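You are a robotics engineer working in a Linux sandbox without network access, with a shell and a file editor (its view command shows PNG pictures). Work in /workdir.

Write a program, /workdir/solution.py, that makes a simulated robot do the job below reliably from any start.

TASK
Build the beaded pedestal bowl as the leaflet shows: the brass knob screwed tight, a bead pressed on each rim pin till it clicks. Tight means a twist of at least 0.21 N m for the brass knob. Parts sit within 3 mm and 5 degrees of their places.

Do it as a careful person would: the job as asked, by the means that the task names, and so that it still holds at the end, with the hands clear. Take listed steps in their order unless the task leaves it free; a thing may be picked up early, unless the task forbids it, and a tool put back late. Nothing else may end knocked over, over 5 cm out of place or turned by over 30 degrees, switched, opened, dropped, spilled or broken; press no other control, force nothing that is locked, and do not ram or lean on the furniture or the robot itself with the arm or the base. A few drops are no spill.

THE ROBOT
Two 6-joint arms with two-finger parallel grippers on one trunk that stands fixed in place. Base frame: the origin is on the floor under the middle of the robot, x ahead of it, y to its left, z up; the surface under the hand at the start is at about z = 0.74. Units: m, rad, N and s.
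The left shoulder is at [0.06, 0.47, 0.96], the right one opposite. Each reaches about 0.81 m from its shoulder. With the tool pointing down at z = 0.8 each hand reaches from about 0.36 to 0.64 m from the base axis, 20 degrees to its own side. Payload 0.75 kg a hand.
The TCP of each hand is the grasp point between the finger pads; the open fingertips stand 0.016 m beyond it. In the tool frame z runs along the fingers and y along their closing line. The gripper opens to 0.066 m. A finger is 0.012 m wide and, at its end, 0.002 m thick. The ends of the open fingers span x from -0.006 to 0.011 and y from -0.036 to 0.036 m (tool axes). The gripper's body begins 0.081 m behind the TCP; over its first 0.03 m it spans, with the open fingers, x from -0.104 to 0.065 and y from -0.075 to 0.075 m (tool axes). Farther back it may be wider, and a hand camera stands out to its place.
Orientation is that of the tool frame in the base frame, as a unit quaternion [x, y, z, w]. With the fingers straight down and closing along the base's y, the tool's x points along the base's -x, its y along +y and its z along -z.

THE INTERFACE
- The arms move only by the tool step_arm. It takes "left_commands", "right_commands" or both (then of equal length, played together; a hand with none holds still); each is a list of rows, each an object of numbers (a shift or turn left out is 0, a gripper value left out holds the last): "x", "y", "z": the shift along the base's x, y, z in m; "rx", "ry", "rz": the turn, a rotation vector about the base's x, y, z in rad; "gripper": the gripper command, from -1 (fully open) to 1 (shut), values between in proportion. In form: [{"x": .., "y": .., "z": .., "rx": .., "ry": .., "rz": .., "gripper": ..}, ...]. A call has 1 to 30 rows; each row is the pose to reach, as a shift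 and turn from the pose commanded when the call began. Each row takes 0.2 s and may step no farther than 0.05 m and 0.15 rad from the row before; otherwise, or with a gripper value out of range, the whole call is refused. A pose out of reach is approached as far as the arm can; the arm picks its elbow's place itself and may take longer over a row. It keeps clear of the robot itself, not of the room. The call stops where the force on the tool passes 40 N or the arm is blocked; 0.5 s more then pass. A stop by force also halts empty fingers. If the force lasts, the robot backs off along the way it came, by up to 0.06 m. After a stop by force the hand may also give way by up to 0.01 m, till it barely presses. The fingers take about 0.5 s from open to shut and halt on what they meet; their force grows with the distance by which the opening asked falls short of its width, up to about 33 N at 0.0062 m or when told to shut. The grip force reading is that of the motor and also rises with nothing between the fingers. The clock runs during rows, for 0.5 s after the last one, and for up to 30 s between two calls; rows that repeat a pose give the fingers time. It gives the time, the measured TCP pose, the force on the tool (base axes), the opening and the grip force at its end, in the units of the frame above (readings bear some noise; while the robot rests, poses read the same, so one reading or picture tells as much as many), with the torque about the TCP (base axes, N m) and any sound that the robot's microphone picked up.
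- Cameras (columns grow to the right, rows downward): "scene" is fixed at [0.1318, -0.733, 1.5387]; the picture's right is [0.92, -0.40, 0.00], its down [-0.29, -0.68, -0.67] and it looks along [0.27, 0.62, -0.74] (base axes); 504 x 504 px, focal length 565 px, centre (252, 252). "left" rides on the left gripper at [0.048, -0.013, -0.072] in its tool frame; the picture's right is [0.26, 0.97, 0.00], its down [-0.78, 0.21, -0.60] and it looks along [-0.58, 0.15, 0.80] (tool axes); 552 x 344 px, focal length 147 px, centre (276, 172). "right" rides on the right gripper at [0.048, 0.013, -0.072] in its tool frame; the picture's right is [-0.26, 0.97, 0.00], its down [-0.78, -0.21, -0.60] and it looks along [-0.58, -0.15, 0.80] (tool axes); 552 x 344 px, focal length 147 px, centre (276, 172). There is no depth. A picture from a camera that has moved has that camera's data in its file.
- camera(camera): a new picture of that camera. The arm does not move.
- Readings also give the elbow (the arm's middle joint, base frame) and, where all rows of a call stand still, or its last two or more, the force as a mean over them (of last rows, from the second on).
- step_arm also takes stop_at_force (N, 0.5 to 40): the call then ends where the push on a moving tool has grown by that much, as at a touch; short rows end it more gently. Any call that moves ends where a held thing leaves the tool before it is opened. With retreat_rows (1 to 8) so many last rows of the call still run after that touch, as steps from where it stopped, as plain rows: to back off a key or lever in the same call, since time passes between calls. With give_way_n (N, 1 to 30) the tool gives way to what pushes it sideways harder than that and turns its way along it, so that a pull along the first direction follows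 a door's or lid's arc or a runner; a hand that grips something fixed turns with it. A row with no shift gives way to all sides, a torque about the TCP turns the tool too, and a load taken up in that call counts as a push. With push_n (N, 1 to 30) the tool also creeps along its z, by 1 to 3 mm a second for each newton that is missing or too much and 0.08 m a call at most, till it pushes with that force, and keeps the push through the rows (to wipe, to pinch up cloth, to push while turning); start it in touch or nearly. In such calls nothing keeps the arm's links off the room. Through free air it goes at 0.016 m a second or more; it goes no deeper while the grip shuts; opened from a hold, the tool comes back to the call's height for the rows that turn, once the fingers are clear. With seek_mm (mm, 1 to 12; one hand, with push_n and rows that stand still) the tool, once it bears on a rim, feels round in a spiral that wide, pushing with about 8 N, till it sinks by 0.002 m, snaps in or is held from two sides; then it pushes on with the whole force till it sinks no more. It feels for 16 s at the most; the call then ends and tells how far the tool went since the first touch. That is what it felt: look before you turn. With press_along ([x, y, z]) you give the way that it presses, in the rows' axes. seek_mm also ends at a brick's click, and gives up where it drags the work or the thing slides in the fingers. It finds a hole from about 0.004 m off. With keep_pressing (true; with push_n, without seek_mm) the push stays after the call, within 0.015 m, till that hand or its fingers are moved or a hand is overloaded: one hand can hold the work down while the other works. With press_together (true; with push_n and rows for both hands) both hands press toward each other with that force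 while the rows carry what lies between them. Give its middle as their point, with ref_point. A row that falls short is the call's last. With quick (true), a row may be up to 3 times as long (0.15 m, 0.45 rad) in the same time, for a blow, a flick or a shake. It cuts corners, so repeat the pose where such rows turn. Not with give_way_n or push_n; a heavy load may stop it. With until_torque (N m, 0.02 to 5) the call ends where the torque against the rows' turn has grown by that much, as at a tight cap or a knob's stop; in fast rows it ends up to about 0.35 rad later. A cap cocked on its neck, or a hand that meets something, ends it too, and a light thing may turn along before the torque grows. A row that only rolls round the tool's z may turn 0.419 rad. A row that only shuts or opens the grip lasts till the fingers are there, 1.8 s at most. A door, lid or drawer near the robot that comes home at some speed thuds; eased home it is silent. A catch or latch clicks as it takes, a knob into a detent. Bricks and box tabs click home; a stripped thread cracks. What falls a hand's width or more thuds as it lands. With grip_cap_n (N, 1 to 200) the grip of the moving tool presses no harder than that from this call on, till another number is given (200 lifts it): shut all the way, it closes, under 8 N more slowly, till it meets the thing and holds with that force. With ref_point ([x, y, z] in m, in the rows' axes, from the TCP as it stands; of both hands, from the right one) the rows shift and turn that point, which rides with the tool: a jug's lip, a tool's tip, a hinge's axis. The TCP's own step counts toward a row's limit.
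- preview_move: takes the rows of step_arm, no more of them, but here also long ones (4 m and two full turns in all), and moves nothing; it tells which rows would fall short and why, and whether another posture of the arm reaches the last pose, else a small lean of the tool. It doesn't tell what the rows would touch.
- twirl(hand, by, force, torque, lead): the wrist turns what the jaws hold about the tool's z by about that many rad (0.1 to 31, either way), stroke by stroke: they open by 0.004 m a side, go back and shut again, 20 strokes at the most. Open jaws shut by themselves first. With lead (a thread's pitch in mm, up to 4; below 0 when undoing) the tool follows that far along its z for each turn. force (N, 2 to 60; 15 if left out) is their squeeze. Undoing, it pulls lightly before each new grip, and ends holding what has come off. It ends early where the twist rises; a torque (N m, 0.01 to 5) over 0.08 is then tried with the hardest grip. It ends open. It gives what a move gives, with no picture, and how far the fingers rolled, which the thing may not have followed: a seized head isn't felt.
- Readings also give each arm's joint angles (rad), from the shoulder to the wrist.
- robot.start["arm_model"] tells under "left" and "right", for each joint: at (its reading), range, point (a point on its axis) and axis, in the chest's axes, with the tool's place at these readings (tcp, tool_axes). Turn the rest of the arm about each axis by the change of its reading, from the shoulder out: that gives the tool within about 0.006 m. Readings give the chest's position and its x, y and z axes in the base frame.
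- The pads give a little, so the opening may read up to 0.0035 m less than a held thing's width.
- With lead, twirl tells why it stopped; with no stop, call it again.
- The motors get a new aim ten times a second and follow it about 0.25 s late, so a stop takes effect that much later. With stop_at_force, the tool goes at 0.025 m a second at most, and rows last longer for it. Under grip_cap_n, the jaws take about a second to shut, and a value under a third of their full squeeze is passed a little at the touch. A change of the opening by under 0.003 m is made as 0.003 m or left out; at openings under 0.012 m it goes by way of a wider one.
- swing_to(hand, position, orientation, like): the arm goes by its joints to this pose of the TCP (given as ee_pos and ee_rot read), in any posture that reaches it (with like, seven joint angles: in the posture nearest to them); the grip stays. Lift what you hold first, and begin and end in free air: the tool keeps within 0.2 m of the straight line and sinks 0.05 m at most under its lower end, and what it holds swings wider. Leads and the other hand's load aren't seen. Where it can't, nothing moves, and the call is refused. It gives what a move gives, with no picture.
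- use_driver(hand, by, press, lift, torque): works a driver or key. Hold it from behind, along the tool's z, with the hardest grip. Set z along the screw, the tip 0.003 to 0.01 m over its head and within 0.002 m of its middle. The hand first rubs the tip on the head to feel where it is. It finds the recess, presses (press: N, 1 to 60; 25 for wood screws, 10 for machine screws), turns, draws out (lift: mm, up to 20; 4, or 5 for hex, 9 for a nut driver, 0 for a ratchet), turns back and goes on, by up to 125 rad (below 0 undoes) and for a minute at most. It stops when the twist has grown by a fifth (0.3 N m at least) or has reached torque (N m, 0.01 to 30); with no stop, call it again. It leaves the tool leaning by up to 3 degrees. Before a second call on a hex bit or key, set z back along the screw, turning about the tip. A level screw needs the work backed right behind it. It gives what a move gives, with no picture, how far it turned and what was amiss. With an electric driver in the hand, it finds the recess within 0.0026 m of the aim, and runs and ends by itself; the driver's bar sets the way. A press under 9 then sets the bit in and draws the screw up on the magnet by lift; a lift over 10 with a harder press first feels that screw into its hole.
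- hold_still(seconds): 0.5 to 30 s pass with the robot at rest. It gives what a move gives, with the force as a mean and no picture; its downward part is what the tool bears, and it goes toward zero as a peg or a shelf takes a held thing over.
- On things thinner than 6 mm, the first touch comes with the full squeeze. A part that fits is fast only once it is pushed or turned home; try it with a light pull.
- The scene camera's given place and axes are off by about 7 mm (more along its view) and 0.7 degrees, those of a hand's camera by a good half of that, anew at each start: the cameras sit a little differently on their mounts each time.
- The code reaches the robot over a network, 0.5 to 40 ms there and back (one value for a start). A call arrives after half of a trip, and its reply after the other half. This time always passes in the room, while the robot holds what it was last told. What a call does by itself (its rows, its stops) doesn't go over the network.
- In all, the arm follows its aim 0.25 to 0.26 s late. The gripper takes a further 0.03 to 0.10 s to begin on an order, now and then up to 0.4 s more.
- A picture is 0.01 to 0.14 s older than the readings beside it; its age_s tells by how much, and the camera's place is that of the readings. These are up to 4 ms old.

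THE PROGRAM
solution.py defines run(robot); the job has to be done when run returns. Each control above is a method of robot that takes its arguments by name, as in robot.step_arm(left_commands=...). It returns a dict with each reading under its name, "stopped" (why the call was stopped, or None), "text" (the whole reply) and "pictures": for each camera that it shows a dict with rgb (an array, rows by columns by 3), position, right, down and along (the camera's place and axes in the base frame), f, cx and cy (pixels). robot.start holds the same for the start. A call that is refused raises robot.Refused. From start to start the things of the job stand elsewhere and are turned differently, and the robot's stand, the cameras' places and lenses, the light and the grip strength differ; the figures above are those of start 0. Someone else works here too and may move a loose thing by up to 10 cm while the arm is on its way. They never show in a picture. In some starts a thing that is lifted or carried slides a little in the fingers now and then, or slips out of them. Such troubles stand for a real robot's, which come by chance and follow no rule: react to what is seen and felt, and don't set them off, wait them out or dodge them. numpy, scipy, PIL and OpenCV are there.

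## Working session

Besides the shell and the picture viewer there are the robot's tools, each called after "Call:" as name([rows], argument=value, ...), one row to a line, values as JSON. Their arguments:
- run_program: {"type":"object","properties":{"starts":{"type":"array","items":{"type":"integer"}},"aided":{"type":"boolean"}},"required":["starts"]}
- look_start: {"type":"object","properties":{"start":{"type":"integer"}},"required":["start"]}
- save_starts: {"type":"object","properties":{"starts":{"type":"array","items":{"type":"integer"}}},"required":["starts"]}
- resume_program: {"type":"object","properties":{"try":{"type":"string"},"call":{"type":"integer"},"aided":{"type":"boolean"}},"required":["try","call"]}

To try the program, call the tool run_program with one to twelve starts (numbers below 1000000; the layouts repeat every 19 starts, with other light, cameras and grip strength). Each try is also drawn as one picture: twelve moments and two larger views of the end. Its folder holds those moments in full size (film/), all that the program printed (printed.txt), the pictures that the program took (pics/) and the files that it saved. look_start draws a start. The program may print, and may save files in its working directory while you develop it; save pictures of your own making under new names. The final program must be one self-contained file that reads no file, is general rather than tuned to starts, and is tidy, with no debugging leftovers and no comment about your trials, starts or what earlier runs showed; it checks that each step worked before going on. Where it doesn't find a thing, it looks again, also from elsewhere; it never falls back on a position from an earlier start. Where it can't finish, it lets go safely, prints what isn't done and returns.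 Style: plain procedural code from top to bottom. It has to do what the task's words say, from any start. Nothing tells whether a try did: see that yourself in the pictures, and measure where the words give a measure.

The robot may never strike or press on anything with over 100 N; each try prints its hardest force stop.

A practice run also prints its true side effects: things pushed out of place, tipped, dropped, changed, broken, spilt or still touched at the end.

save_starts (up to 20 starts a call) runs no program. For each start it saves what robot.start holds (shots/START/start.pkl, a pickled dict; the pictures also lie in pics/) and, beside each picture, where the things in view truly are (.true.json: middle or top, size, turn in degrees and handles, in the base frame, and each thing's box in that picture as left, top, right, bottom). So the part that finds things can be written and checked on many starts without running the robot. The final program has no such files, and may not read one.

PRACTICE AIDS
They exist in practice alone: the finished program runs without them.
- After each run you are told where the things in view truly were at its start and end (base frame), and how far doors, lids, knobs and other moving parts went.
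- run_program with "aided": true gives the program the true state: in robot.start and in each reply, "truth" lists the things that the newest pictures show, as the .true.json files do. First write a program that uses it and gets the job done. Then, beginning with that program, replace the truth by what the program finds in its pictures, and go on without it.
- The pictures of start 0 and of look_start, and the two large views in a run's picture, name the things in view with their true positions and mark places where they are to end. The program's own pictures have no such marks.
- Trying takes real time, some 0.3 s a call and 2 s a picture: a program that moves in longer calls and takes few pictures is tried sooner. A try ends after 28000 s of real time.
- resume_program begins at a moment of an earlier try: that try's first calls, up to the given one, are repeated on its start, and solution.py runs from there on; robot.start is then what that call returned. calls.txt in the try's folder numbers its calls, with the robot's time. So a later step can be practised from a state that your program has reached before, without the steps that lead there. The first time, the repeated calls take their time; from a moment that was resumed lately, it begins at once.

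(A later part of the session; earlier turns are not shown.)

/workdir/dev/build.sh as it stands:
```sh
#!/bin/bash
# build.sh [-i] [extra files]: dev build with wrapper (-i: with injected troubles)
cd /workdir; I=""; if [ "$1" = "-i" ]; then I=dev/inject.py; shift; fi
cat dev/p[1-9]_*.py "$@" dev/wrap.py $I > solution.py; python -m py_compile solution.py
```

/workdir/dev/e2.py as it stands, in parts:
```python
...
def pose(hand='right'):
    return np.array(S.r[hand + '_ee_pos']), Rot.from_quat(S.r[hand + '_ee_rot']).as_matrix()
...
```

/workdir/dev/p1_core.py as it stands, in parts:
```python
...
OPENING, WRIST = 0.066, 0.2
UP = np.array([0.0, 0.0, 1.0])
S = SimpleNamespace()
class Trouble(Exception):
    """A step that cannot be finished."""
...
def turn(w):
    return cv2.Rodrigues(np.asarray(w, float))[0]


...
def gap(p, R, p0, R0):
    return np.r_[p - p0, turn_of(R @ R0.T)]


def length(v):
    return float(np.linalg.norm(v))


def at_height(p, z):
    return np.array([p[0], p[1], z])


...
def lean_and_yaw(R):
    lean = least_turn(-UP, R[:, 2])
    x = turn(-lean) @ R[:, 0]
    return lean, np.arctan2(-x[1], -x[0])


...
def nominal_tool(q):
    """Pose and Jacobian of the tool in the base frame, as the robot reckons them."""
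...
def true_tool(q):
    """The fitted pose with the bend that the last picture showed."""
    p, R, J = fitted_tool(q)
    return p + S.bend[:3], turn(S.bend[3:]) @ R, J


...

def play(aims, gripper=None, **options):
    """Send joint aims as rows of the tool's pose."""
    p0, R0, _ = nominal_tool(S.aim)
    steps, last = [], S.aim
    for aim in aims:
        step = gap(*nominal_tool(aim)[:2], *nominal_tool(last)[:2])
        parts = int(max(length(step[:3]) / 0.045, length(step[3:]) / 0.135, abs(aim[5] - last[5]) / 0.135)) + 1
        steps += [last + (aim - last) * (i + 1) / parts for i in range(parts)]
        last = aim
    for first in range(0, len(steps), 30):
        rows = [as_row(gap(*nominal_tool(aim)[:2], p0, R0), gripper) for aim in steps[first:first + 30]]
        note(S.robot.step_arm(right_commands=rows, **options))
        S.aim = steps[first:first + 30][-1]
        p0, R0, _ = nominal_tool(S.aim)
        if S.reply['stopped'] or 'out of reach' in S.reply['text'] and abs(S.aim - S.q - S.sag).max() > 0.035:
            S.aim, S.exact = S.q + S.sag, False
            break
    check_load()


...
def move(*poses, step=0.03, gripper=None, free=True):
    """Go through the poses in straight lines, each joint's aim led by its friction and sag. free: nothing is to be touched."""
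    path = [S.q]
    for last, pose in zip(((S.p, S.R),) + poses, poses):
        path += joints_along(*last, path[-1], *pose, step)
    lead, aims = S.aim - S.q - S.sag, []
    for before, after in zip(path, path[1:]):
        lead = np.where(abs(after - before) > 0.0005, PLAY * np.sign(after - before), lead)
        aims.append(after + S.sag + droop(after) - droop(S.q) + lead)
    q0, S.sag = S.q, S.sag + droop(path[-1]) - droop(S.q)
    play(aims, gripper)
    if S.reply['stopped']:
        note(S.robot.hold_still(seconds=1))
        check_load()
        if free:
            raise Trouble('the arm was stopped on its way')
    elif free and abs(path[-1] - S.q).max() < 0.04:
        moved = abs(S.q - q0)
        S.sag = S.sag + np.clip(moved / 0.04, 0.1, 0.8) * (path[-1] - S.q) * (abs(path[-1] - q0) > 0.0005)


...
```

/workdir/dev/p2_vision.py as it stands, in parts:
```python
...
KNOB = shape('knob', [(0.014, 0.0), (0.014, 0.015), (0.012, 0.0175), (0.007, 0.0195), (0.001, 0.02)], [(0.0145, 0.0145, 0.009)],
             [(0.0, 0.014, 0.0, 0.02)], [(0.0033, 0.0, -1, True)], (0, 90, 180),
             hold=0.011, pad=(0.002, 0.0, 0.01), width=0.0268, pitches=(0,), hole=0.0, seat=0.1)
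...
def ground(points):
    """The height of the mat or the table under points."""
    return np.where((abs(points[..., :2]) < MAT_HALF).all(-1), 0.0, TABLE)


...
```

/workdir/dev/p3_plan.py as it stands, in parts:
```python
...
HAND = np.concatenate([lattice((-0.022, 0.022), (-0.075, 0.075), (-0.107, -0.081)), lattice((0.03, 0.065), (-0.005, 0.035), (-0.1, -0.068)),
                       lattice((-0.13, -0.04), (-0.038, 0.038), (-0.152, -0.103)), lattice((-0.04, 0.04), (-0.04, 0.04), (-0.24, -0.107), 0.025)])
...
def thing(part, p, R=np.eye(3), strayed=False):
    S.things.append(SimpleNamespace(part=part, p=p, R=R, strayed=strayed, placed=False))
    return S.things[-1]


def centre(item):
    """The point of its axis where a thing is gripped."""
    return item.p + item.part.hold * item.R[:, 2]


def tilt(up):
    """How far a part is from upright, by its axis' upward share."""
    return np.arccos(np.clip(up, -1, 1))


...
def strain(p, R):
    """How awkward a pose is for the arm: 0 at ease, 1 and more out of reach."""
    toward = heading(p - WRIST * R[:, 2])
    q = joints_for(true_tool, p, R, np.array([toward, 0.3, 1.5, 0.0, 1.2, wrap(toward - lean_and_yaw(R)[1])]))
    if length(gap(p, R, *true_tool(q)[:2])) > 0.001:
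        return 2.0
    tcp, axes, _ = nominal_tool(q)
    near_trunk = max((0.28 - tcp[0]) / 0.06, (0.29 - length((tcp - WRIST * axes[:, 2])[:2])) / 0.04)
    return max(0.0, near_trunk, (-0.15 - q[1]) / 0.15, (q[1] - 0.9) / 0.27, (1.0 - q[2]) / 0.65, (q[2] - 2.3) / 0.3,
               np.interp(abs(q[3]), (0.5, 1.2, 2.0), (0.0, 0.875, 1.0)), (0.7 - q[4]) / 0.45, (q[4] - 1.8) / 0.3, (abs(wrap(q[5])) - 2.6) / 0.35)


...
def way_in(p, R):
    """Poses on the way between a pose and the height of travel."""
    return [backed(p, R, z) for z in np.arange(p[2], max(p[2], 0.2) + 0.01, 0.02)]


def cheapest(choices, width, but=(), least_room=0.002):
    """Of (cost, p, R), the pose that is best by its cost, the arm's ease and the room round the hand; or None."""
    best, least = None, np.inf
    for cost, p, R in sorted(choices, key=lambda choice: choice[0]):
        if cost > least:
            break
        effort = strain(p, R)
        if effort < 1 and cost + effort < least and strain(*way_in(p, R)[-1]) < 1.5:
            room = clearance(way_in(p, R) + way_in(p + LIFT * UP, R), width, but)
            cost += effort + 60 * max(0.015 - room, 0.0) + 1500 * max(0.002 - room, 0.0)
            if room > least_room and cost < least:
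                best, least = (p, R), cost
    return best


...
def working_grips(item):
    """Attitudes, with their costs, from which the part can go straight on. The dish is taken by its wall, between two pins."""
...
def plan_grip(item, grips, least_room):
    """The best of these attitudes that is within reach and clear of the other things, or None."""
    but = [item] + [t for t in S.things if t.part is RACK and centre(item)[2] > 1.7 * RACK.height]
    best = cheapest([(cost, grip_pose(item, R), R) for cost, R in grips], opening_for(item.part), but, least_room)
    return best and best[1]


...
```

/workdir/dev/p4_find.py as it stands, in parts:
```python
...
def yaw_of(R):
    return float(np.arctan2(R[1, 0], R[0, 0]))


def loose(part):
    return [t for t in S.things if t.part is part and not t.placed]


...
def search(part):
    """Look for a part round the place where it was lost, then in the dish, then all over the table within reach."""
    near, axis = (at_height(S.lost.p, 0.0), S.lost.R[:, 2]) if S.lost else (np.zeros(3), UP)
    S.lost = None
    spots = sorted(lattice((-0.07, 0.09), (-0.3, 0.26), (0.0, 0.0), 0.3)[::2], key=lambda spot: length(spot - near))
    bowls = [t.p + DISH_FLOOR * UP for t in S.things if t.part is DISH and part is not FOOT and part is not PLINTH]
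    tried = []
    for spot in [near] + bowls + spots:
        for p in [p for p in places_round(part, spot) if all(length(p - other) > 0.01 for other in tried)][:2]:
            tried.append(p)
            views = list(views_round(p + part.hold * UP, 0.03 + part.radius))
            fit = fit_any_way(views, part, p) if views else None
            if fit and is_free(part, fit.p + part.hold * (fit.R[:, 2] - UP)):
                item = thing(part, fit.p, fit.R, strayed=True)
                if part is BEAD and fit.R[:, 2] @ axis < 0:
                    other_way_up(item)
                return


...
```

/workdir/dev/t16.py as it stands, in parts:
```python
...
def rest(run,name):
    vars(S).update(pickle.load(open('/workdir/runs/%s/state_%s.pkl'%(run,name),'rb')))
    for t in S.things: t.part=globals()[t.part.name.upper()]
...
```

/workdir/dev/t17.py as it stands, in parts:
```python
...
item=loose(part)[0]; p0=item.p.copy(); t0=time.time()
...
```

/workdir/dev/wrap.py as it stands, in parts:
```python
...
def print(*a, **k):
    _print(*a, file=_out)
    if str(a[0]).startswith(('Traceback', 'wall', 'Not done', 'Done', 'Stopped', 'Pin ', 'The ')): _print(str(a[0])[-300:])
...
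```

```bash
cd /workdir/dev && python - <<'E'
import re
def sub(f,a,b):
    s=open(f).read(); assert s.count(a)==1,(f,a,s.count(a)); open(f,'w').write(s.replace(a,b))
sub('p1_core.py','''def play(aims, gripper=None, **options):
    """Send joint aims as rows of the tool's pose."""
    p0, R0, _ = nominal_tool(S.aim)
    steps, last = [], S.aim
    for aim in aims:
        step = gap(*nominal_tool(aim)[:2], *nominal_tool(last)[:2])
        parts = int(max(length(step[:3]) / 0.045, length(step[3:]) / 0.135, abs(aim[5] - last[5]) / 0.135)) + 1
        steps += [last + (aim - last) * (i + 1) / parts for i in range(parts)]
        last = aim
    for first''','''def short_steps(last, aims):
    """The aims, with as many more between them as the longest step of a row asks for."""
    steps = []
    for aim in aims:
        step = gap(*nominal_tool(aim)[:2], *nominal_tool(last)[:2])
        parts = int(max(length(step[:3]) / 0.045, length(step[3:]) / 0.135, abs(aim[5] - last[5]) / 0.135)) + 1
        steps += [aim] if parts == 1 else short_steps(last, np.linspace(last, aim, parts + 1)[1:])
        last = aim
    return steps


def play(aims, gripper=None, **options):
    """Send joint aims as rows of the tool's pose."""
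    p0, R0, _ = nominal_tool(S.aim)
    steps = short_steps(S.aim, aims)
    for first''')
sub('p1_core.py','''            raise Trouble('the arm was stopped on its way')
    elif free and abs''','''            raise Trouble('the arm was stopped on its way')
    elif free and length(true_tool(path[-1])[0] - S.p) > 0.04:
        raise Trouble('the arm cannot get there')
    elif free and abs''')
sub('p3_plan.py','''    near_trunk = max((0.28 - tcp[0]) / 0.06, (0.29 - length((tcp - WRIST * axes[:, 2])[:2])) / 0.04)
''','''    wrist, (ahead, _, high) = tcp - WRIST * axes[:, 2], (tcp + HAND @ axes.T).T
    near_trunk = max((0.28 - tcp[0]) / 0.06, (0.29 - length(wrist[:2])) / 0.04, (0.16 - ahead[high < 0.99].min(initial=1.0)) / 0.01)
''')
sub('p3_plan.py','''cost + effort < least and strain(*way_in(p, R)[-1]) < 1.5:''','''cost + effort < least and all(strain(*pose) < 1.5 for pose in way_in(p, R)[::-3]):''')
sub('p4_find.py','''                item = thing(part, fit.p, fit.R, strayed=True)
''','''                item = thing(part, fit.p, fit.R, strayed=True)
                if tilt(fit.R[2, 2]) < 0.05 and abs(fit.p[2] - ground(fit.p)) < 0.002:   # it stands flat
                    item.p, item.R = at_height(centre(item), ground(fit.p)), turn(yaw_of(fit.R) * UP)
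''')
E
cat t17.py; cat rp.py | head -60
```

```text
from t16 import *
part=globals()[sys.argv[1]]; st={'KNOB':'dish'}.get(sys.argv[1],'stock'); step=0.02
rest('034_start9',st); print('q5 range',S.arm.low,S.arm.high)
if part is COLLAR: t=loose(FOOT)[0]; t.p=on_axis(FOOT.seat); t.placed=True
if part is DISH:
    for P in (FOOT,COLLAR): t=loose(P)[0]; t.p=on_axis(P.seat); t.placed=True
item=loose(part)[0]; p0=item.p.copy(); t0=time.time()
ys=np.arange(-5,6)*step; print('      ',' '.join('%4d'%round(1000*(p0[1]+y)) for y in ys))
for x in ys[::-1]:
    row=[]
    for y in ys:
        item.p=p0+[x,y,0]; item.p[2]=ground(item.p)
        if np.hypot(x,y)>0.105: row.append(' '); continue
        if room_at(item.p+part.bulk,[item]).min()<0.002: row.append('#'); continue
        row.append('w' if plan_grip(item,working_grips(item)) is not None else 't' if plan_grip(item,turning_grips(item)) is not None else '-')
    print('%5d '%round(1000*(p0[0]+x)),' '.join('%4s'%c for c in row))
print(time.time()-t0)
"""Offline replay: rebuild calibrated views from a log."""
import sys, glob; sys.path.insert(0,'/workdir/dev')
from view import load, sheet, pickle, topview
for _f in sorted(glob.glob('/workdir/dev/p[1-9]_*.py')): exec(compile(open(_f).read(),_f,'exec'))
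np.set_printoptions(linewidth=200,suppress=True,precision=2)
def views_of(run, learn=lambda i,n,w: n<13 or w>0.05):
    L=load(run)
    class Fake:
        start=L[0]['reply']
        def camera(self,camera): return self.cur
    F=Fake(); begin(F); out={}
    for i,e in enumerate(L[1:],1):
        if 'reply' not in e: continue
        if e['call']!='camera':
            if 'right_ee_pos' in e['reply']: note(e['reply'])
        elif e['args']['camera']=='right':
            F.cur=e['reply']
            if not S.fixes:
                pic=F.cur['pictures']['right']; fix=grid_pose(pic,*camera_on(S.p,S.R),(0.008,0.08)); sh=np.arange(-6,7)
                if fix is None: continue
                v=cell_votes(pic,fix.c,fix.R,sh); a,b=np.unravel_index(v.argmax(),v.shape); fix.c[:2]+=PITCH*sh[[a,b]]
                S.fixes.append((S.q,fix,np.diag(1/np.array([0.001]*3+[0.003]*3)**2))); calibrate()
            out[i]=look(learn(i,len(out),S.width))
    return out
def draw(view,items,size=400,gain=1.3,full=False):
    """items: (part,p,R)"""
    pts=[]
    for part,p,R in items:
        pts.append(outline(view,part,p,R)[0])
        if part is DISH: pts+= [pin_points(p,R,z) for z in (PIN_FOOT,PIN_TOP)]
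    uv=project(view,np.concatenate(pts)) if pts else np.zeros((0,2))
    if full: s=size/552; o=np.zeros(2); sz=(size,int(344*s))
    else:
        w=np.clip(uv,0,[552,344]); lo,hi=w.min(0),w.max(0); s=size/max((hi-lo).max()*1.3,20); o=(lo+hi)/2-size/2/s; sz=(size,size)
    M=np.array([[s,0,-s*(o[0]-.5)-.5],[0,s,-s*(o[1]-.5)-.5]])
    im=(255*(view.rgb/255.)**(1/gain)).astype(np.uint8); im=cv2.warpAffine(im,M,sz,flags=cv2.INTER_CUBIC)
    m=cv2.warpAffine(view.clear,M,sz)>0.5; e=m^(cv2.erode(m.astype(np.uint8),np.ones((3,3),np.uint8))>0); im[e]=(255,0,255)
    for u in (uv-o)*s:
        if abs(u).max()<5000: cv2.circle(im,(int(u[0]),int(u[1])),1,(255,0,0),-1)
    return im
TRUE=dict(plinth=(.05,0,0),foot=(-.085,.125,0),collar=(-.1,.03,0),knob=(-.1,-.05,0),dish=(.05,.255,0))
```

```bash
cd /workdir/dev && cat t16.py | head -30; cat > t29.py <<'E'
from t16 import *
import re
for s in range(18,30):
    run='038_start%d'%s
    rest(run,'dish'); item=loose(KNOB)[0]; R=plan_grip(item,working_grips(item),0.002)
    was=re.findall(r'plan_grip knob (.*) #',open('/workdir/runs/%s/trace.txt'%run).read())
    print(run,np.round(item.p*1000),None if R is None else round(np.degrees(lean_and_yaw(R)[1])),was)
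E
timeout 500 python t29.py
```

```text
from rp import *
import time
def rest(run,name):
    vars(S).update(pickle.load(open('/workdir/runs/%s/state_%s.pkl'%(run,name),'rb')))
    for t in S.things: t.part=globals()[t.part.name.upper()]
def lying(part,c,axis):
    axis=np.array(axis,float); axis/=length(axis); R=turn(least_turn(UP,axis)); return thing(part,np.array(c)/1000-part.hold*axis,R)
if __name__=='__main__':
    rest('034_start9','dish'); S.things=[t for t in S.things if t.part is not KNOB]
    print([(t.part.name,np.round(t.p*1000)) for t in S.things if t.part is not RACK][:5])
    item=lying(KNOB,(-38.2,-52.8,14.4),(-.99,-.14,.02))
    for cost,R in turning_grips(item):
        p=grip_pose(item,R); print('%.2f'%cost,np.round(np.degrees(lean_and_yaw(R)[0][:2])),round(np.degrees(lean_and_yaw(R)[1])),'strain %.2f %.2f'%(strain(p,R),strain(*way_in(p,R)[-1])),'room %.1f'%(1000*clearance(way_in(p,R)+way_in(p+LIFT*UP,R),opening_for(KNOB),[item])),'%.1f'%(1000*clearance([(p,R)],opening_for(KNOB),[item])))
038_start18 [-100.  -50.    0.] 168 ['lean [-0. -0.] yaw 168', 'lean [-0. -1.] yaw -167']
038_start19 [-100.  -50.    0.] 169 ['lean [-0. -0.] yaw 169']
038_start20 [-100.  -50.    0.] 168 ['lean [-0. -0.] yaw 168']
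038_start21 [-100.  -50.    0.] 167 ['lean [-0.  0.] yaw 167']
038_start22 [-100.  -50.    0.] 168 ['lean [-0. -0.] yaw 168']
038_start23 [-100.  -50.    0.] 165 ['lean [-0. -0.] yaw 165']
038_start24 [-100.  -50.    0.] 169 ['lean [-0.  0.] yaw 169']
038_start25 [-100.  -50.    0.] 169 ['lean [-0. -0.] yaw 169']
038_start26 [-100.  -50.    0.] 169 ['lean [-0. -0.] yaw 169']
038_start27 [-100.  -50.    0.] 178 ['lean [-0. -0.] yaw 163']
038_start28 [-100.  -50.    0.] 169 ['lean [-0. -0.] yaw 169']
038_start29 [-100.  -50.    0.] 168 ['lean [-0. -0.] yaw 168']
```

```bash
cd /workdir/dev && sed -i 's/plan_grip(item,working_grips(item))/plan_grip(item,working_grips(item),0.002)/; s/plan_grip(item,turning_grips(item))/plan_grip(item,turning_grips(item),-0.005)/' t17.py && timeout 570 python t17.py KNOB
```

```text
q5 range [-3.03 -1.8   0.27 -3.03 -1.81 -3.03] [3.03 1.2  3.09 3.03 2.18 3.03]
       -150 -130 -110  -90  -70  -50  -30  -10   10   30   50
    0                         t    #    #                    
  -20               #    t    t    t    -    #    #          
  -40          #    #    t    t    t    t    t    t    t     
  -60          w    w    w    t    t    t    t    t    t     
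  -80     #    #    #    w    w    t    t    t    t    t    t
 -100     #    #    #    w    w    w    w    w    w    w    w
 -120     w    w    w    w    w    w    w    w    w    w    w
 -140          w    w    w    w    w    w    w    w    w     
 -160          w    w    w    w    w    w    w    w    w     
 -180               w    w    w    w    w    w    w          
 -200                         -    -    -                    
375.44629406929016
```

```bash
cd /workdir && diff dev/bak038/p1_core.py dev/p1_core.py; diff dev/bak038/p3_plan.py dev/p3_plan.py; diff dev/bak038/p4_find.py dev/p4_find.py; ls runs | tail -3; pgrep -af python | head
```

```text
320,323c320,322
< def play(aims, gripper=None, **options):
<     """Send joint aims as rows of the tool's pose."""
<     p0, R0, _ = nominal_tool(S.aim)
<     steps, last = [], S.aim
---
> def short_steps(last, aims):
>     """The aims, with as many more between them as the longest step of a row asks for."""
>     steps = []
327c326
<         steps += [last + (aim - last) * (i + 1) / parts for i in range(parts)]
---
>         steps += [aim] if parts == 1 else short_steps(last, np.linspace(last, aim, parts + 1)[1:])
328a328,334
>     return steps
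> 
> 
> def play(aims, gripper=None, **options):
>     """Send joint aims as rows of the tool's pose."""
>     p0, R0, _ = nominal_tool(S.aim)
>     steps = short_steps(S.aim, aims)
374a381,382
>     elif free and length(true_tool(path[-1])[0] - S.p) > 0.04:
>         raise Trouble('the arm cannot get there')
60c60,61
<     near_trunk = max((0.28 - tcp[0]) / 0.06, (0.29 - length((tcp - WRIST * axes[:, 2])[:2])) / 0.04)
---
>     wrist, (ahead, _, high) = tcp - WRIST * axes[:, 2], (tcp + HAND @ axes.T).T
>     near_trunk = max((0.28 - tcp[0]) / 0.06, (0.29 - length(wrist[:2])) / 0.04, (0.16 - ahead[high < 0.99].min(initial=1.0)) / 0.01)
83c84
<         if effort < 1 and cost + effort < least and strain(*way_in(p, R)[-1]) < 1.5:
---
>         if effort < 1 and cost + effort < least and all(strain(*pose) < 1.5 for pose in way_in(p, R)[::-3]):
163a165,174
> def free_spots(item):
>     """A few places on the mat, well apart, with room for a thing."""
>     spots, out = lattice((-0.11, 0.12), (-0.3, 0.3), (0.005, 0.005), 0.02)[::2], []
>     room = np.min([room_at(spots + z * UP, [item]) for z in (0.0, 0.15)] + [MAT_HALF[0] + 0.03 - abs(spots[:, 0])], 0) - item.part.radius
>     for i in np.argsort(0.05 * np.linalg.norm(spots - [0.0, -0.1, 0.0], axis=1) - np.minimum(room, 0.05)):
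>         if room[i] > 0.015 and all(length(spots[i] - other) > 0.1 for other in out):
>             out.append(spots[i])
>     return out[:4]
> 
> 
165,174c176,181
<     """A pose that puts the load down on a free spot of the mat, as near upright as the hand can bring it; or None."""
<     part, spots = S.carried.part, lattice((-0.11, 0.11), (-0.3, 0.3), (0.005, 0.005), 0.02)[::2]
<     room = np.minimum(*(room_at(spots + z * UP, [S.carried]) for z in (0.0, 0.15))) - part.radius
<     merit = np.minimum(room, 0.08) - 0.05 * np.linalg.norm(spots - [-0.07, -0.05, 0.0], axis=1)
<     choices = []
<     for spot in spots[np.argsort(-merit)[:9:4]]:
<         for R in (turn(yaw * UP) @ S.R @ turn([0, by, 0]) for yaw in np.arange(8) * np.pi / 4 for by in np.radians(np.arange(-90, 91, 5))):
<             body = (S.held[0] + part.bulk @ S.held[1].T if part is DISH else S.held[0] + part.skin @ S.held[1].T) @ R.T
<             if R[2, 2] < -0.65:
<                 choices.append((4 * tilt((R @ S.held[1])[2, 2]), at_height(spot - body.mean(0), -body[:, 2].min()), R))
---
>     """A pose that puts the load down on a free spot, as near upright as the hand can bring it; or None."""
>     part, spots, choices = S.carried.part, free_spots(S.carried), []
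>     for R in (turn(yaw * UP) @ S.R @ turn([0, by, 0]) for yaw in np.arange(12) * np.pi / 6 for by in np.radians(np.arange(-90, 91, 6))):
>         body = (S.held[0] + (part.bulk if part is DISH else part.skin) @ S.held[1].T) @ R.T
>         if R[2, 2] < -0.65:
>             choices += [(4 * tilt((R @ S.held[1])[2, 2]), at_height(spot - body.mean(0), -body[:, 2].min()), R) for spot in spots]
122a123,124
>                 if tilt(fit.R[2, 2]) < 0.05 and abs(fit.p[2] - ground(fit.p)) < 0.002:   # it stands flat
>                     item.p, item.R = at_height(centre(item), ground(fit.p)), turn(yaw_of(fit.R) * UP)
139a142,143
>     if part.radius < 0.03:   # it is seen whole between the fingers
>         view = SimpleNamespace(**{**vars(view), 'clear': np.ones_like(view.clear)})
039_start35
039_start36
039_start37
```

```bash
cd /workdir && cat > dev/plan.txt <<'E'
{31: dict(n=1, moves=[('knob',(-0.035,-0.035,0.0))], drops=[('bead',1,0.4)]),
 32: dict(n=1, drops=[('dish',1,0.4),('knob',2,0.6)]),
 38: dict(n=2, moves=[('knob',(-0.18,-0.06,-0.006))], drops=[('bead',2,0.6)]),
 39: dict(n=1, moves=[('collar',(-0.185,0.02,-0.006)),('knob',(-0.04,0.02,0.0))]),
 40: dict(n=1, moves=[('knob',(-0.03,-0.07,0.0)),('collar',(-0.04,0.06,0.0))], drops=[('foot',1,0.7)]),
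 41: dict(n=1, moves=[('foot',(-0.1,0.21,0.0)),('knob',(-0.14,0.04,0.0))], drops=[('collar',1,0.3)]),
}
E
dev/build.sh -i
```

```text
(no output)
```

Call:
run_program(starts=[31,32,38,39,40,41])

```text
start 31: the program ran to its end; ended at 236 s after 143 calls; force stops 0; side effects: none; picture: runs/040_start31/film.png
truly, at the start (base frame, m): marble plinth middle [0.453, -0.147, 0.801], turned -90.0 degrees; flared foot middle [0.318, -0.022, 0.772], turned -90.0 degrees; wooden collar middle [0.303, -0.117, 0.759], turned -90.0 degrees; fluted dish middle [0.453, 0.108, 0.781], turned -90.0 degrees; brass knob middle [0.303, -0.197, 0.756], turned -90.0 degrees; rim bead middle [0.313, -0.287, 0.766], turned -90.0 degrees; rim bead middle [0.313, -0.339, 0.766], turned -90.0 degrees; rim bead middle [0.313, -0.391, 0.766], turned -90.0 degrees; rim bead middle [0.313, -0.443, 0.766], turned -90.0 degrees; rim bead middle [0.383, -0.287, 0.766], turned -90.0 degrees; rim bead middle [0.383, -0.339, 0.766], turned -90.0 degrees; rim bead middle [0.383, -0.391, 0.766], turned -90.0 degrees; rim bead middle [0.383, -0.443, 0.766], turned -90.0 degrees; rim bead middle [0.453, -0.287, 0.766], turned -90.0 degrees; rim bead middle [0.453, -0.339, 0.766], turned -90.0 degrees; rim bead middle [0.453, -0.391, 0.766], turned -90.0 degrees
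truly, at the end (base frame, m): marble plinth middle [0.453, -0.147, 0.801], turned -90.0 degrees; flared foot middle [0.453, -0.146, 0.79], turned -90.0 degrees; wooden collar middle [0.453, -0.147, 0.829], turned -90.0 degrees; fluted dish middle [0.452, -0.147, 0.878], turned -90.0 degrees; brass knob middle [0.368, -0.183, 0.756], turned -91.0 degrees; rim bead middle [0.313, -0.287, 0.766], turned -90.0 degrees; rim bead middle [0.313, -0.339, 0.766], turned -90.0 degrees; rim bead middle [0.313, -0.391, 0.766], turned -90.0 degrees; rim bead middle [0.313, -0.443, 0.766], turned -90.0 degrees; rim bead middle [0.383, -0.287, 0.766], turned -90.0 degrees; rim bead middle [0.383, -0.339, 0.766], turned -90.0 degrees; rim bead middle [0.383, -0.391, 0.766], turned -90.0 degrees; rim bead middle [0.383, -0.443, 0.766], turned -90.0 degrees; rim bead middle [0.453, -0.287, 0.766], turned -90.0 degrees; rim bead middle [0.453, -0.339, 0.766], turned -90.0 degrees; rim bead middle [0.453, -0.391, 0.766], turned -90.0 degrees
Stopped: there is no way to grip the knob.
Not done: knob, bead 1, bead 4, bead 7, bead 10, bead 2, bead 3, bead 5, bead 6, bead 8, bead 9, bead 11, bead 12
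wall 230 cpu 27

start 32: the program ran to its end; ended at 1590 s after 665 calls; force stops 0; side effects: none; picture: runs/040_start32/film.png
truly, at the start (base frame, m): marble plinth middle [0.453, -0.147, 0.801], turned -90.0 degrees; flared foot middle [0.318, -0.022, 0.772], turned -90.0 degrees; wooden collar middle [0.303, -0.117, 0.759], turned -90.0 degrees; fluted dish middle [0.453, 0.108, 0.781], turned -90.0 degrees; brass knob middle [0.303, -0.197, 0.756], turned -90.0 degrees; rim bead middle [0.313, -0.287, 0.766], turned -90.0 degrees; rim bead middle [0.313, -0.339, 0.766], turned -90.0 degrees; rim bead middle [0.313, -0.391, 0.766], turned -90.0 degrees; rim bead middle [0.313, -0.443, 0.766], turned -90.0 degrees; rim bead middle [0.383, -0.287, 0.766], turned -90.0 degrees; rim bead middle [0.383, -0.339, 0.766], turned -90.0 degrees; rim bead middle [0.383, -0.391, 0.766], turned -90.0 degrees; rim bead middle [0.383, -0.443, 0.766], turned -90.0 degrees; rim bead middle [0.453, -0.287, 0.766], turned -90.0 degrees; rim bead middle [0.453, -0.339, 0.766], turned -90.0 degrees; rim bead middle [0.453, -0.391, 0.766], turned -90.0 degrees
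truly, at the end (base frame, m): marble plinth middle [0.453, -0.147, 0.801], turned -90.0 degrees; flared foot middle [0.453, -0.147, 0.79], turned -90.0 degrees; wooden collar middle [0.452, -0.147, 0.829], turned -90.0 degrees; fluted dish middle [0.461, -0.141, 0.878], turned -74.0 degrees; brass knob middle [0.233, -0.366, 0.754], turned -76.0 degrees; rim bead middle [0.313, -0.287, 0.766], turned -90.0 degrees; rim bead middle [0.313, -0.339, 0.766], turned -90.0 degrees; rim bead middle [0.313, -0.391, 0.766], turned -90.0 degrees; rim bead middle [0.313, -0.443, 0.766], turned -90.0 degrees; rim bead middle [0.383, -0.287, 0.766], turned -90.0 degrees; rim bead middle [0.383, -0.339, 0.766], turned -90.0 degrees; rim bead middle [0.383, -0.391, 0.766], turned -90.0 degrees; rim bead middle [0.383, -0.443, 0.766], turned -90.0 degrees; rim bead middle [0.453, -0.287, 0.766], turned -90.0 degrees; rim bead middle [0.453, -0.339, 0.766], turned -90.0 degrees; rim bead middle [0.453, -0.391, 0.766], turned -90.0 degrees
The dish slipped out of the fingers.
The knob slipped out of the fingers.
Stopped: the knob could not be picked up.
Not done: knob, bead 1, bead 4, bead 7, bead 10, bead 2, bead 3, bead 5, bead 6, bead 8, bead 9, bead 11, bead 12
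wall 1039 cpu 75

start 38: the program ran to its end; ended at 315 s after 189 calls; force stops 0; side effects: none; picture: runs/040_start38/film.png
truly, at the start (base frame, m): marble plinth middle [0.453, -0.147, 0.801], turned -90.0 degrees; flared foot middle [0.318, -0.022, 0.772], turned -90.0 degrees; wooden collar middle [0.303, -0.117, 0.759], turned -90.0 degrees; fluted dish middle [0.453, 0.108, 0.781], turned -90.0 degrees; brass knob middle [0.303, -0.197, 0.756], turned -90.0 degrees; rim bead middle [0.313, -0.287, 0.766], turned -90.0 degrees; rim bead middle [0.313, -0.339, 0.766], turned -90.0 degrees; rim bead middle [0.313, -0.391, 0.766], turned -90.0 degrees; rim bead middle [0.313, -0.443, 0.766], turned -90.0 degrees; rim bead middle [0.383, -0.287, 0.766], turned -90.0 degrees; rim bead middle [0.383, -0.339, 0.766], turned -90.0 degrees; rim bead middle [0.383, -0.391, 0.766], turned -90.0 degrees; rim bead middle [0.383, -0.443, 0.766], turned -90.0 degrees; rim bead middle [0.453, -0.287, 0.766], turned -90.0 degrees; rim bead middle [0.453, -0.339, 0.766], turned -90.0 degrees; rim bead middle [0.453, -0.391, 0.766], turned -90.0 degrees
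truly, at the end (base frame, m): marble plinth middle [0.453, -0.147, 0.801], turned -90.0 degrees; flared foot middle [0.453, -0.147, 0.79], turned -90.0 degrees; wooden collar middle [0.454, -0.147, 0.829], turned -90.0 degrees; fluted dish middle [0.454, -0.147, 0.878], turned -90.0 degrees; brass knob middle [0.225, -0.206, 0.75], turned -90.0 degrees; rim bead middle [0.313, -0.287, 0.766], turned -90.0 degrees; rim bead middle [0.313, -0.339, 0.766], turned -90.0 degrees; rim bead middle [0.313, -0.391, 0.766], turned -90.0 degrees; rim bead middle [0.313, -0.443, 0.766], turned -90.0 degrees; rim bead middle [0.383, -0.287, 0.766], turned -90.0 degrees; rim bead middle [0.383, -0.339, 0.766], turned -90.0 degrees; rim bead middle [0.383, -0.391, 0.766], turned -90.0 degrees; rim bead middle [0.383, -0.443, 0.766], turned -90.0 degrees; rim bead middle [0.453, -0.287, 0.766], turned -90.0 degrees; rim bead middle [0.453, -0.339, 0.766], turned -90.0 degrees; rim bead middle [0.453, -0.391, 0.766], turned -90.0 degrees
Stopped: the arm cannot get there.
Not done: knob, bead 1, bead 4, bead 7, bead 10, bead 2, bead 3, bead 5, bead 6, bead 8, bead 9, bead 11, bead 12
wall 260 cpu 18

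start 39: the program ran to its end; ended at 291 s after 175 calls; force stops 0; side effects: pb collar on the floor; picture: runs/040_start39/film.png
truly, at the start (base frame, m): marble plinth middle [0.453, -0.147, 0.801], turned -90.0 degrees; flared foot middle [0.318, -0.022, 0.772], turned -90.0 degrees; wooden collar middle [0.303, -0.117, 0.759], turned -90.0 degrees; fluted dish middle [0.453, 0.108, 0.781], turned -90.0 degrees; brass knob middle [0.303, -0.197, 0.756], turned -90.0 degrees; rim bead middle [0.313, -0.287, 0.766], turned -90.0 degrees; rim bead middle [0.313, -0.339, 0.766], turned -90.0 degrees; rim bead middle [0.313, -0.391, 0.766], turned -90.0 degrees; rim bead middle [0.313, -0.443, 0.766], turned -90.0 degrees; rim bead middle [0.383, -0.287, 0.766], turned -90.0 degrees; rim bead middle [0.383, -0.339, 0.766], turned -90.0 degrees; rim bead middle [0.383, -0.391, 0.766], turned -90.0 degrees; rim bead middle [0.383, -0.443, 0.766], turned -90.0 degrees; rim bead middle [0.453, -0.287, 0.766], turned -90.0 degrees; rim bead middle [0.453, -0.339, 0.766], turned -90.0 degrees; rim bead middle [0.453, -0.391, 0.766], turned -90.0 degrees
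truly, at the end (base frame, m): marble plinth middle [0.453, -0.147, 0.801], turned -90.0 degrees; flared foot middle [0.454, -0.147, 0.79], turned -90.0 degrees; wooden collar middle [0.212, -0.443, 0.013], turned -8.0 degrees; fluted dish middle [0.453, 0.108, 0.781], turned -90.0 degrees; brass knob middle [0.368, -0.19, 0.756], turned -91.0 degrees; rim bead middle [0.313, -0.287, 0.766], turned -90.0 degrees; rim bead middle [0.313, -0.339, 0.766], turned -90.0 degrees; rim bead middle [0.313, -0.391, 0.766], turned -90.0 degrees; rim bead middle [0.313, -0.443, 0.766], turned -90.0 degrees; rim bead middle [0.383, -0.287, 0.766], turned -90.0 degrees; rim bead middle [0.383, -0.339, 0.766], turned -90.0 degrees; rim bead middle [0.383, -0.391, 0.766], turned -90.0 degrees; rim bead middle [0.383, -0.443, 0.766], turned -90.0 degrees; rim bead middle [0.453, -0.287, 0.766], turned -90.0 degrees; rim bead middle [0.453, -0.339, 0.766], turned -90.0 degrees; rim bead middle [0.453, -0.391, 0.766], turned -90.0 degrees
Stopped: the collar was not found.
Not done: collar, dish, knob, bead 1, bead 4, bead 7, bead 10, bead 2, bead 3, bead 5, bead 6, bead 8, bead 9, bead 11, bead 12
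wall 211 cpu 19

start 40: the program ran to its end; ended at 138 s after 76 calls; force stops 0; side effects: pb collar is still touched; picture: runs/040_start40/film.png
truly, at the start (base frame, m): marble plinth middle [0.453, -0.147, 0.801], turned -90.0 degrees; flared foot middle [0.318, -0.022, 0.772], turned -90.0 degrees; wooden collar middle [0.303, -0.117, 0.759], turned -90.0 degrees; fluted dish middle [0.453, 0.108, 0.781], turned -90.0 degrees; brass knob middle [0.303, -0.197, 0.756], turned -90.0 degrees; rim bead middle [0.313, -0.287, 0.766], turned -90.0 degrees; rim bead middle [0.313, -0.339, 0.766], turned -90.0 degrees; rim bead middle [0.313, -0.391, 0.766], turned -90.0 degrees; rim bead middle [0.313, -0.443, 0.766], turned -90.0 degrees; rim bead middle [0.383, -0.287, 0.766], turned -90.0 degrees; rim bead middle [0.383, -0.339, 0.766], turned -90.0 degrees; rim bead middle [0.383, -0.391, 0.766], turned -90.0 degrees; rim bead middle [0.383, -0.443, 0.766], turned -90.0 degrees; rim bead middle [0.453, -0.287, 0.766], turned -90.0 degrees; rim bead middle [0.453, -0.339, 0.766], turned -90.0 degrees; rim bead middle [0.453, -0.391, 0.766], turned -90.0 degrees
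truly, at the end (base frame, m): marble plinth middle [0.453, -0.147, 0.801], turned -90.0 degrees; flared foot middle [0.318, -0.022, 0.772], turned -90.0 degrees; wooden collar middle [0.276, -0.174, 0.783], turned -91.0 degrees; fluted dish middle [0.453, 0.108, 0.781], turned -90.0 degrees; brass knob middle [0.374, -0.218, 0.756], turned -90.0 degrees; rim bead middle [0.313, -0.287, 0.766], turned -90.0 degrees; rim bead middle [0.313, -0.339, 0.766], turned -90.0 degrees; rim bead middle [0.313, -0.391, 0.766], turned -90.0 degrees; rim bead middle [0.313, -0.443, 0.766], turned -90.0 degrees; rim bead middle [0.383, -0.287, 0.766], turned -90.0 degrees; rim bead middle [0.383, -0.339, 0.766], turned -90.0 degrees; rim bead middle [0.383, -0.391, 0.766], turned -90.0 degrees; rim bead middle [0.383, -0.443, 0.766], turned -90.0 degrees; rim bead middle [0.453, -0.287, 0.766], turned -90.0 degrees; rim bead middle [0.453, -0.339, 0.766], turned -90.0 degrees; rim bead middle [0.453, -0.391, 0.766], turned -90.0 degrees
r_run(SPY)
    ~~~~~~~~~~^^^^^
  File "solution.py", line 1485, in run
    checkpoint('stock')
    ~~~~~~~~~~^^^^^^^^^
  File "solution.py", line 1631, in checkpoint
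    was = [t for t in _stock if t[0] is item][0]
          ~~~~~~~~~~~~~~~~~~~~~~~~~~~~~~~~~~~^^^
IndexError: list index out of range

wall 103 cpu 11

start 41: the program ran to its end; ended at 134 s after 79 calls; force stops 0; side effects: pb knob is still touched; picture: runs/040_start41/film.png
truly, at the start (base frame, m): marble plinth middle [0.449, -0.132, 0.801], turned -88.0 degrees; flared foot middle [0.31, -0.011, 0.772], turned -88.0 degrees; wooden collar middle [0.298, -0.106, 0.759], turned -88.0 degrees; fluted dish middle [0.441, 0.123, 0.781], turned -88.0 degrees; brass knob middle [0.3, -0.186, 0.756], turned -88.0 degrees; rim bead middle [0.313, -0.276, 0.766], turned -88.0 degrees; rim bead middle [0.314, -0.328, 0.766], turned -88.0 degrees; rim bead middle [0.316, -0.38, 0.766], turned -88.0 degrees; rim bead middle [0.317, -0.432, 0.766], turned -88.0 degrees; rim bead middle [0.383, -0.274, 0.766], turned -88.0 degrees; rim bead middle [0.384, -0.326, 0.766], turned -88.0 degrees; rim bead middle [0.386, -0.378, 0.766], turned -88.0 degrees; rim bead middle [0.387, -0.43, 0.766], turned -88.0 degrees; rim bead middle [0.453, -0.272, 0.766], turned -88.0 degrees; rim bead middle [0.454, -0.324, 0.766], turned -88.0 degrees; rim bead middle [0.456, -0.376, 0.766], turned -88.0 degrees
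truly, at the end (base frame, m): marble plinth middle [0.449, -0.132, 0.801], turned -88.0 degrees; flared foot middle [0.291, 0.071, 0.772], turned -88.0 degrees; wooden collar middle [0.298, -0.106, 0.759], turned -88.0 degrees; fluted dish middle [0.441, 0.123, 0.781], turned -88.0 degrees; brass knob middle [0.28, -0.238, 0.781], turned -85.0 degrees; rim bead middle [0.313, -0.276, 0.766], turned -88.0 degrees; rim bead middle [0.314, -0.328, 0.766], turned -88.0 degrees; rim bead middle [0.316, -0.38, 0.766], turned -88.0 degrees; rim bead middle [0.317, -0.432, 0.766], turned -88.0 degrees; rim bead middle [0.383, -0.274, 0.766], turned -88.0 degrees; rim bead middle [0.384, -0.326, 0.766], turned -88.0 degrees; rim bead middle [0.386, -0.378, 0.766], turned -88.0 degrees; rim bead middle [0.387, -0.43, 0.766], turned -88.0 degrees; rim bead middle [0.453, -0.272, 0.766], turned -88.0 degrees; rim bead middle [0.454, -0.324, 0.766], turned -88.0 degrees; rim bead middle [0.456, -0.376, 0.766], turned -88.0 degrees
r_run(SPY)
    ~~~~~~~~~~^^^^^
  File "solution.py", line 1485, in run
    checkpoint('stock')
    ~~~~~~~~~~^^^^^^^^^
  File "solution.py", line 1631, in checkpoint
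    was = [t for t in _stock if t[0] is item][0]
          ~~~~~~~~~~~~~~~~~~~~~~~~~~~~~~~~~~~^^^
IndexError: list index out of range

wall 105 cpu 12
```

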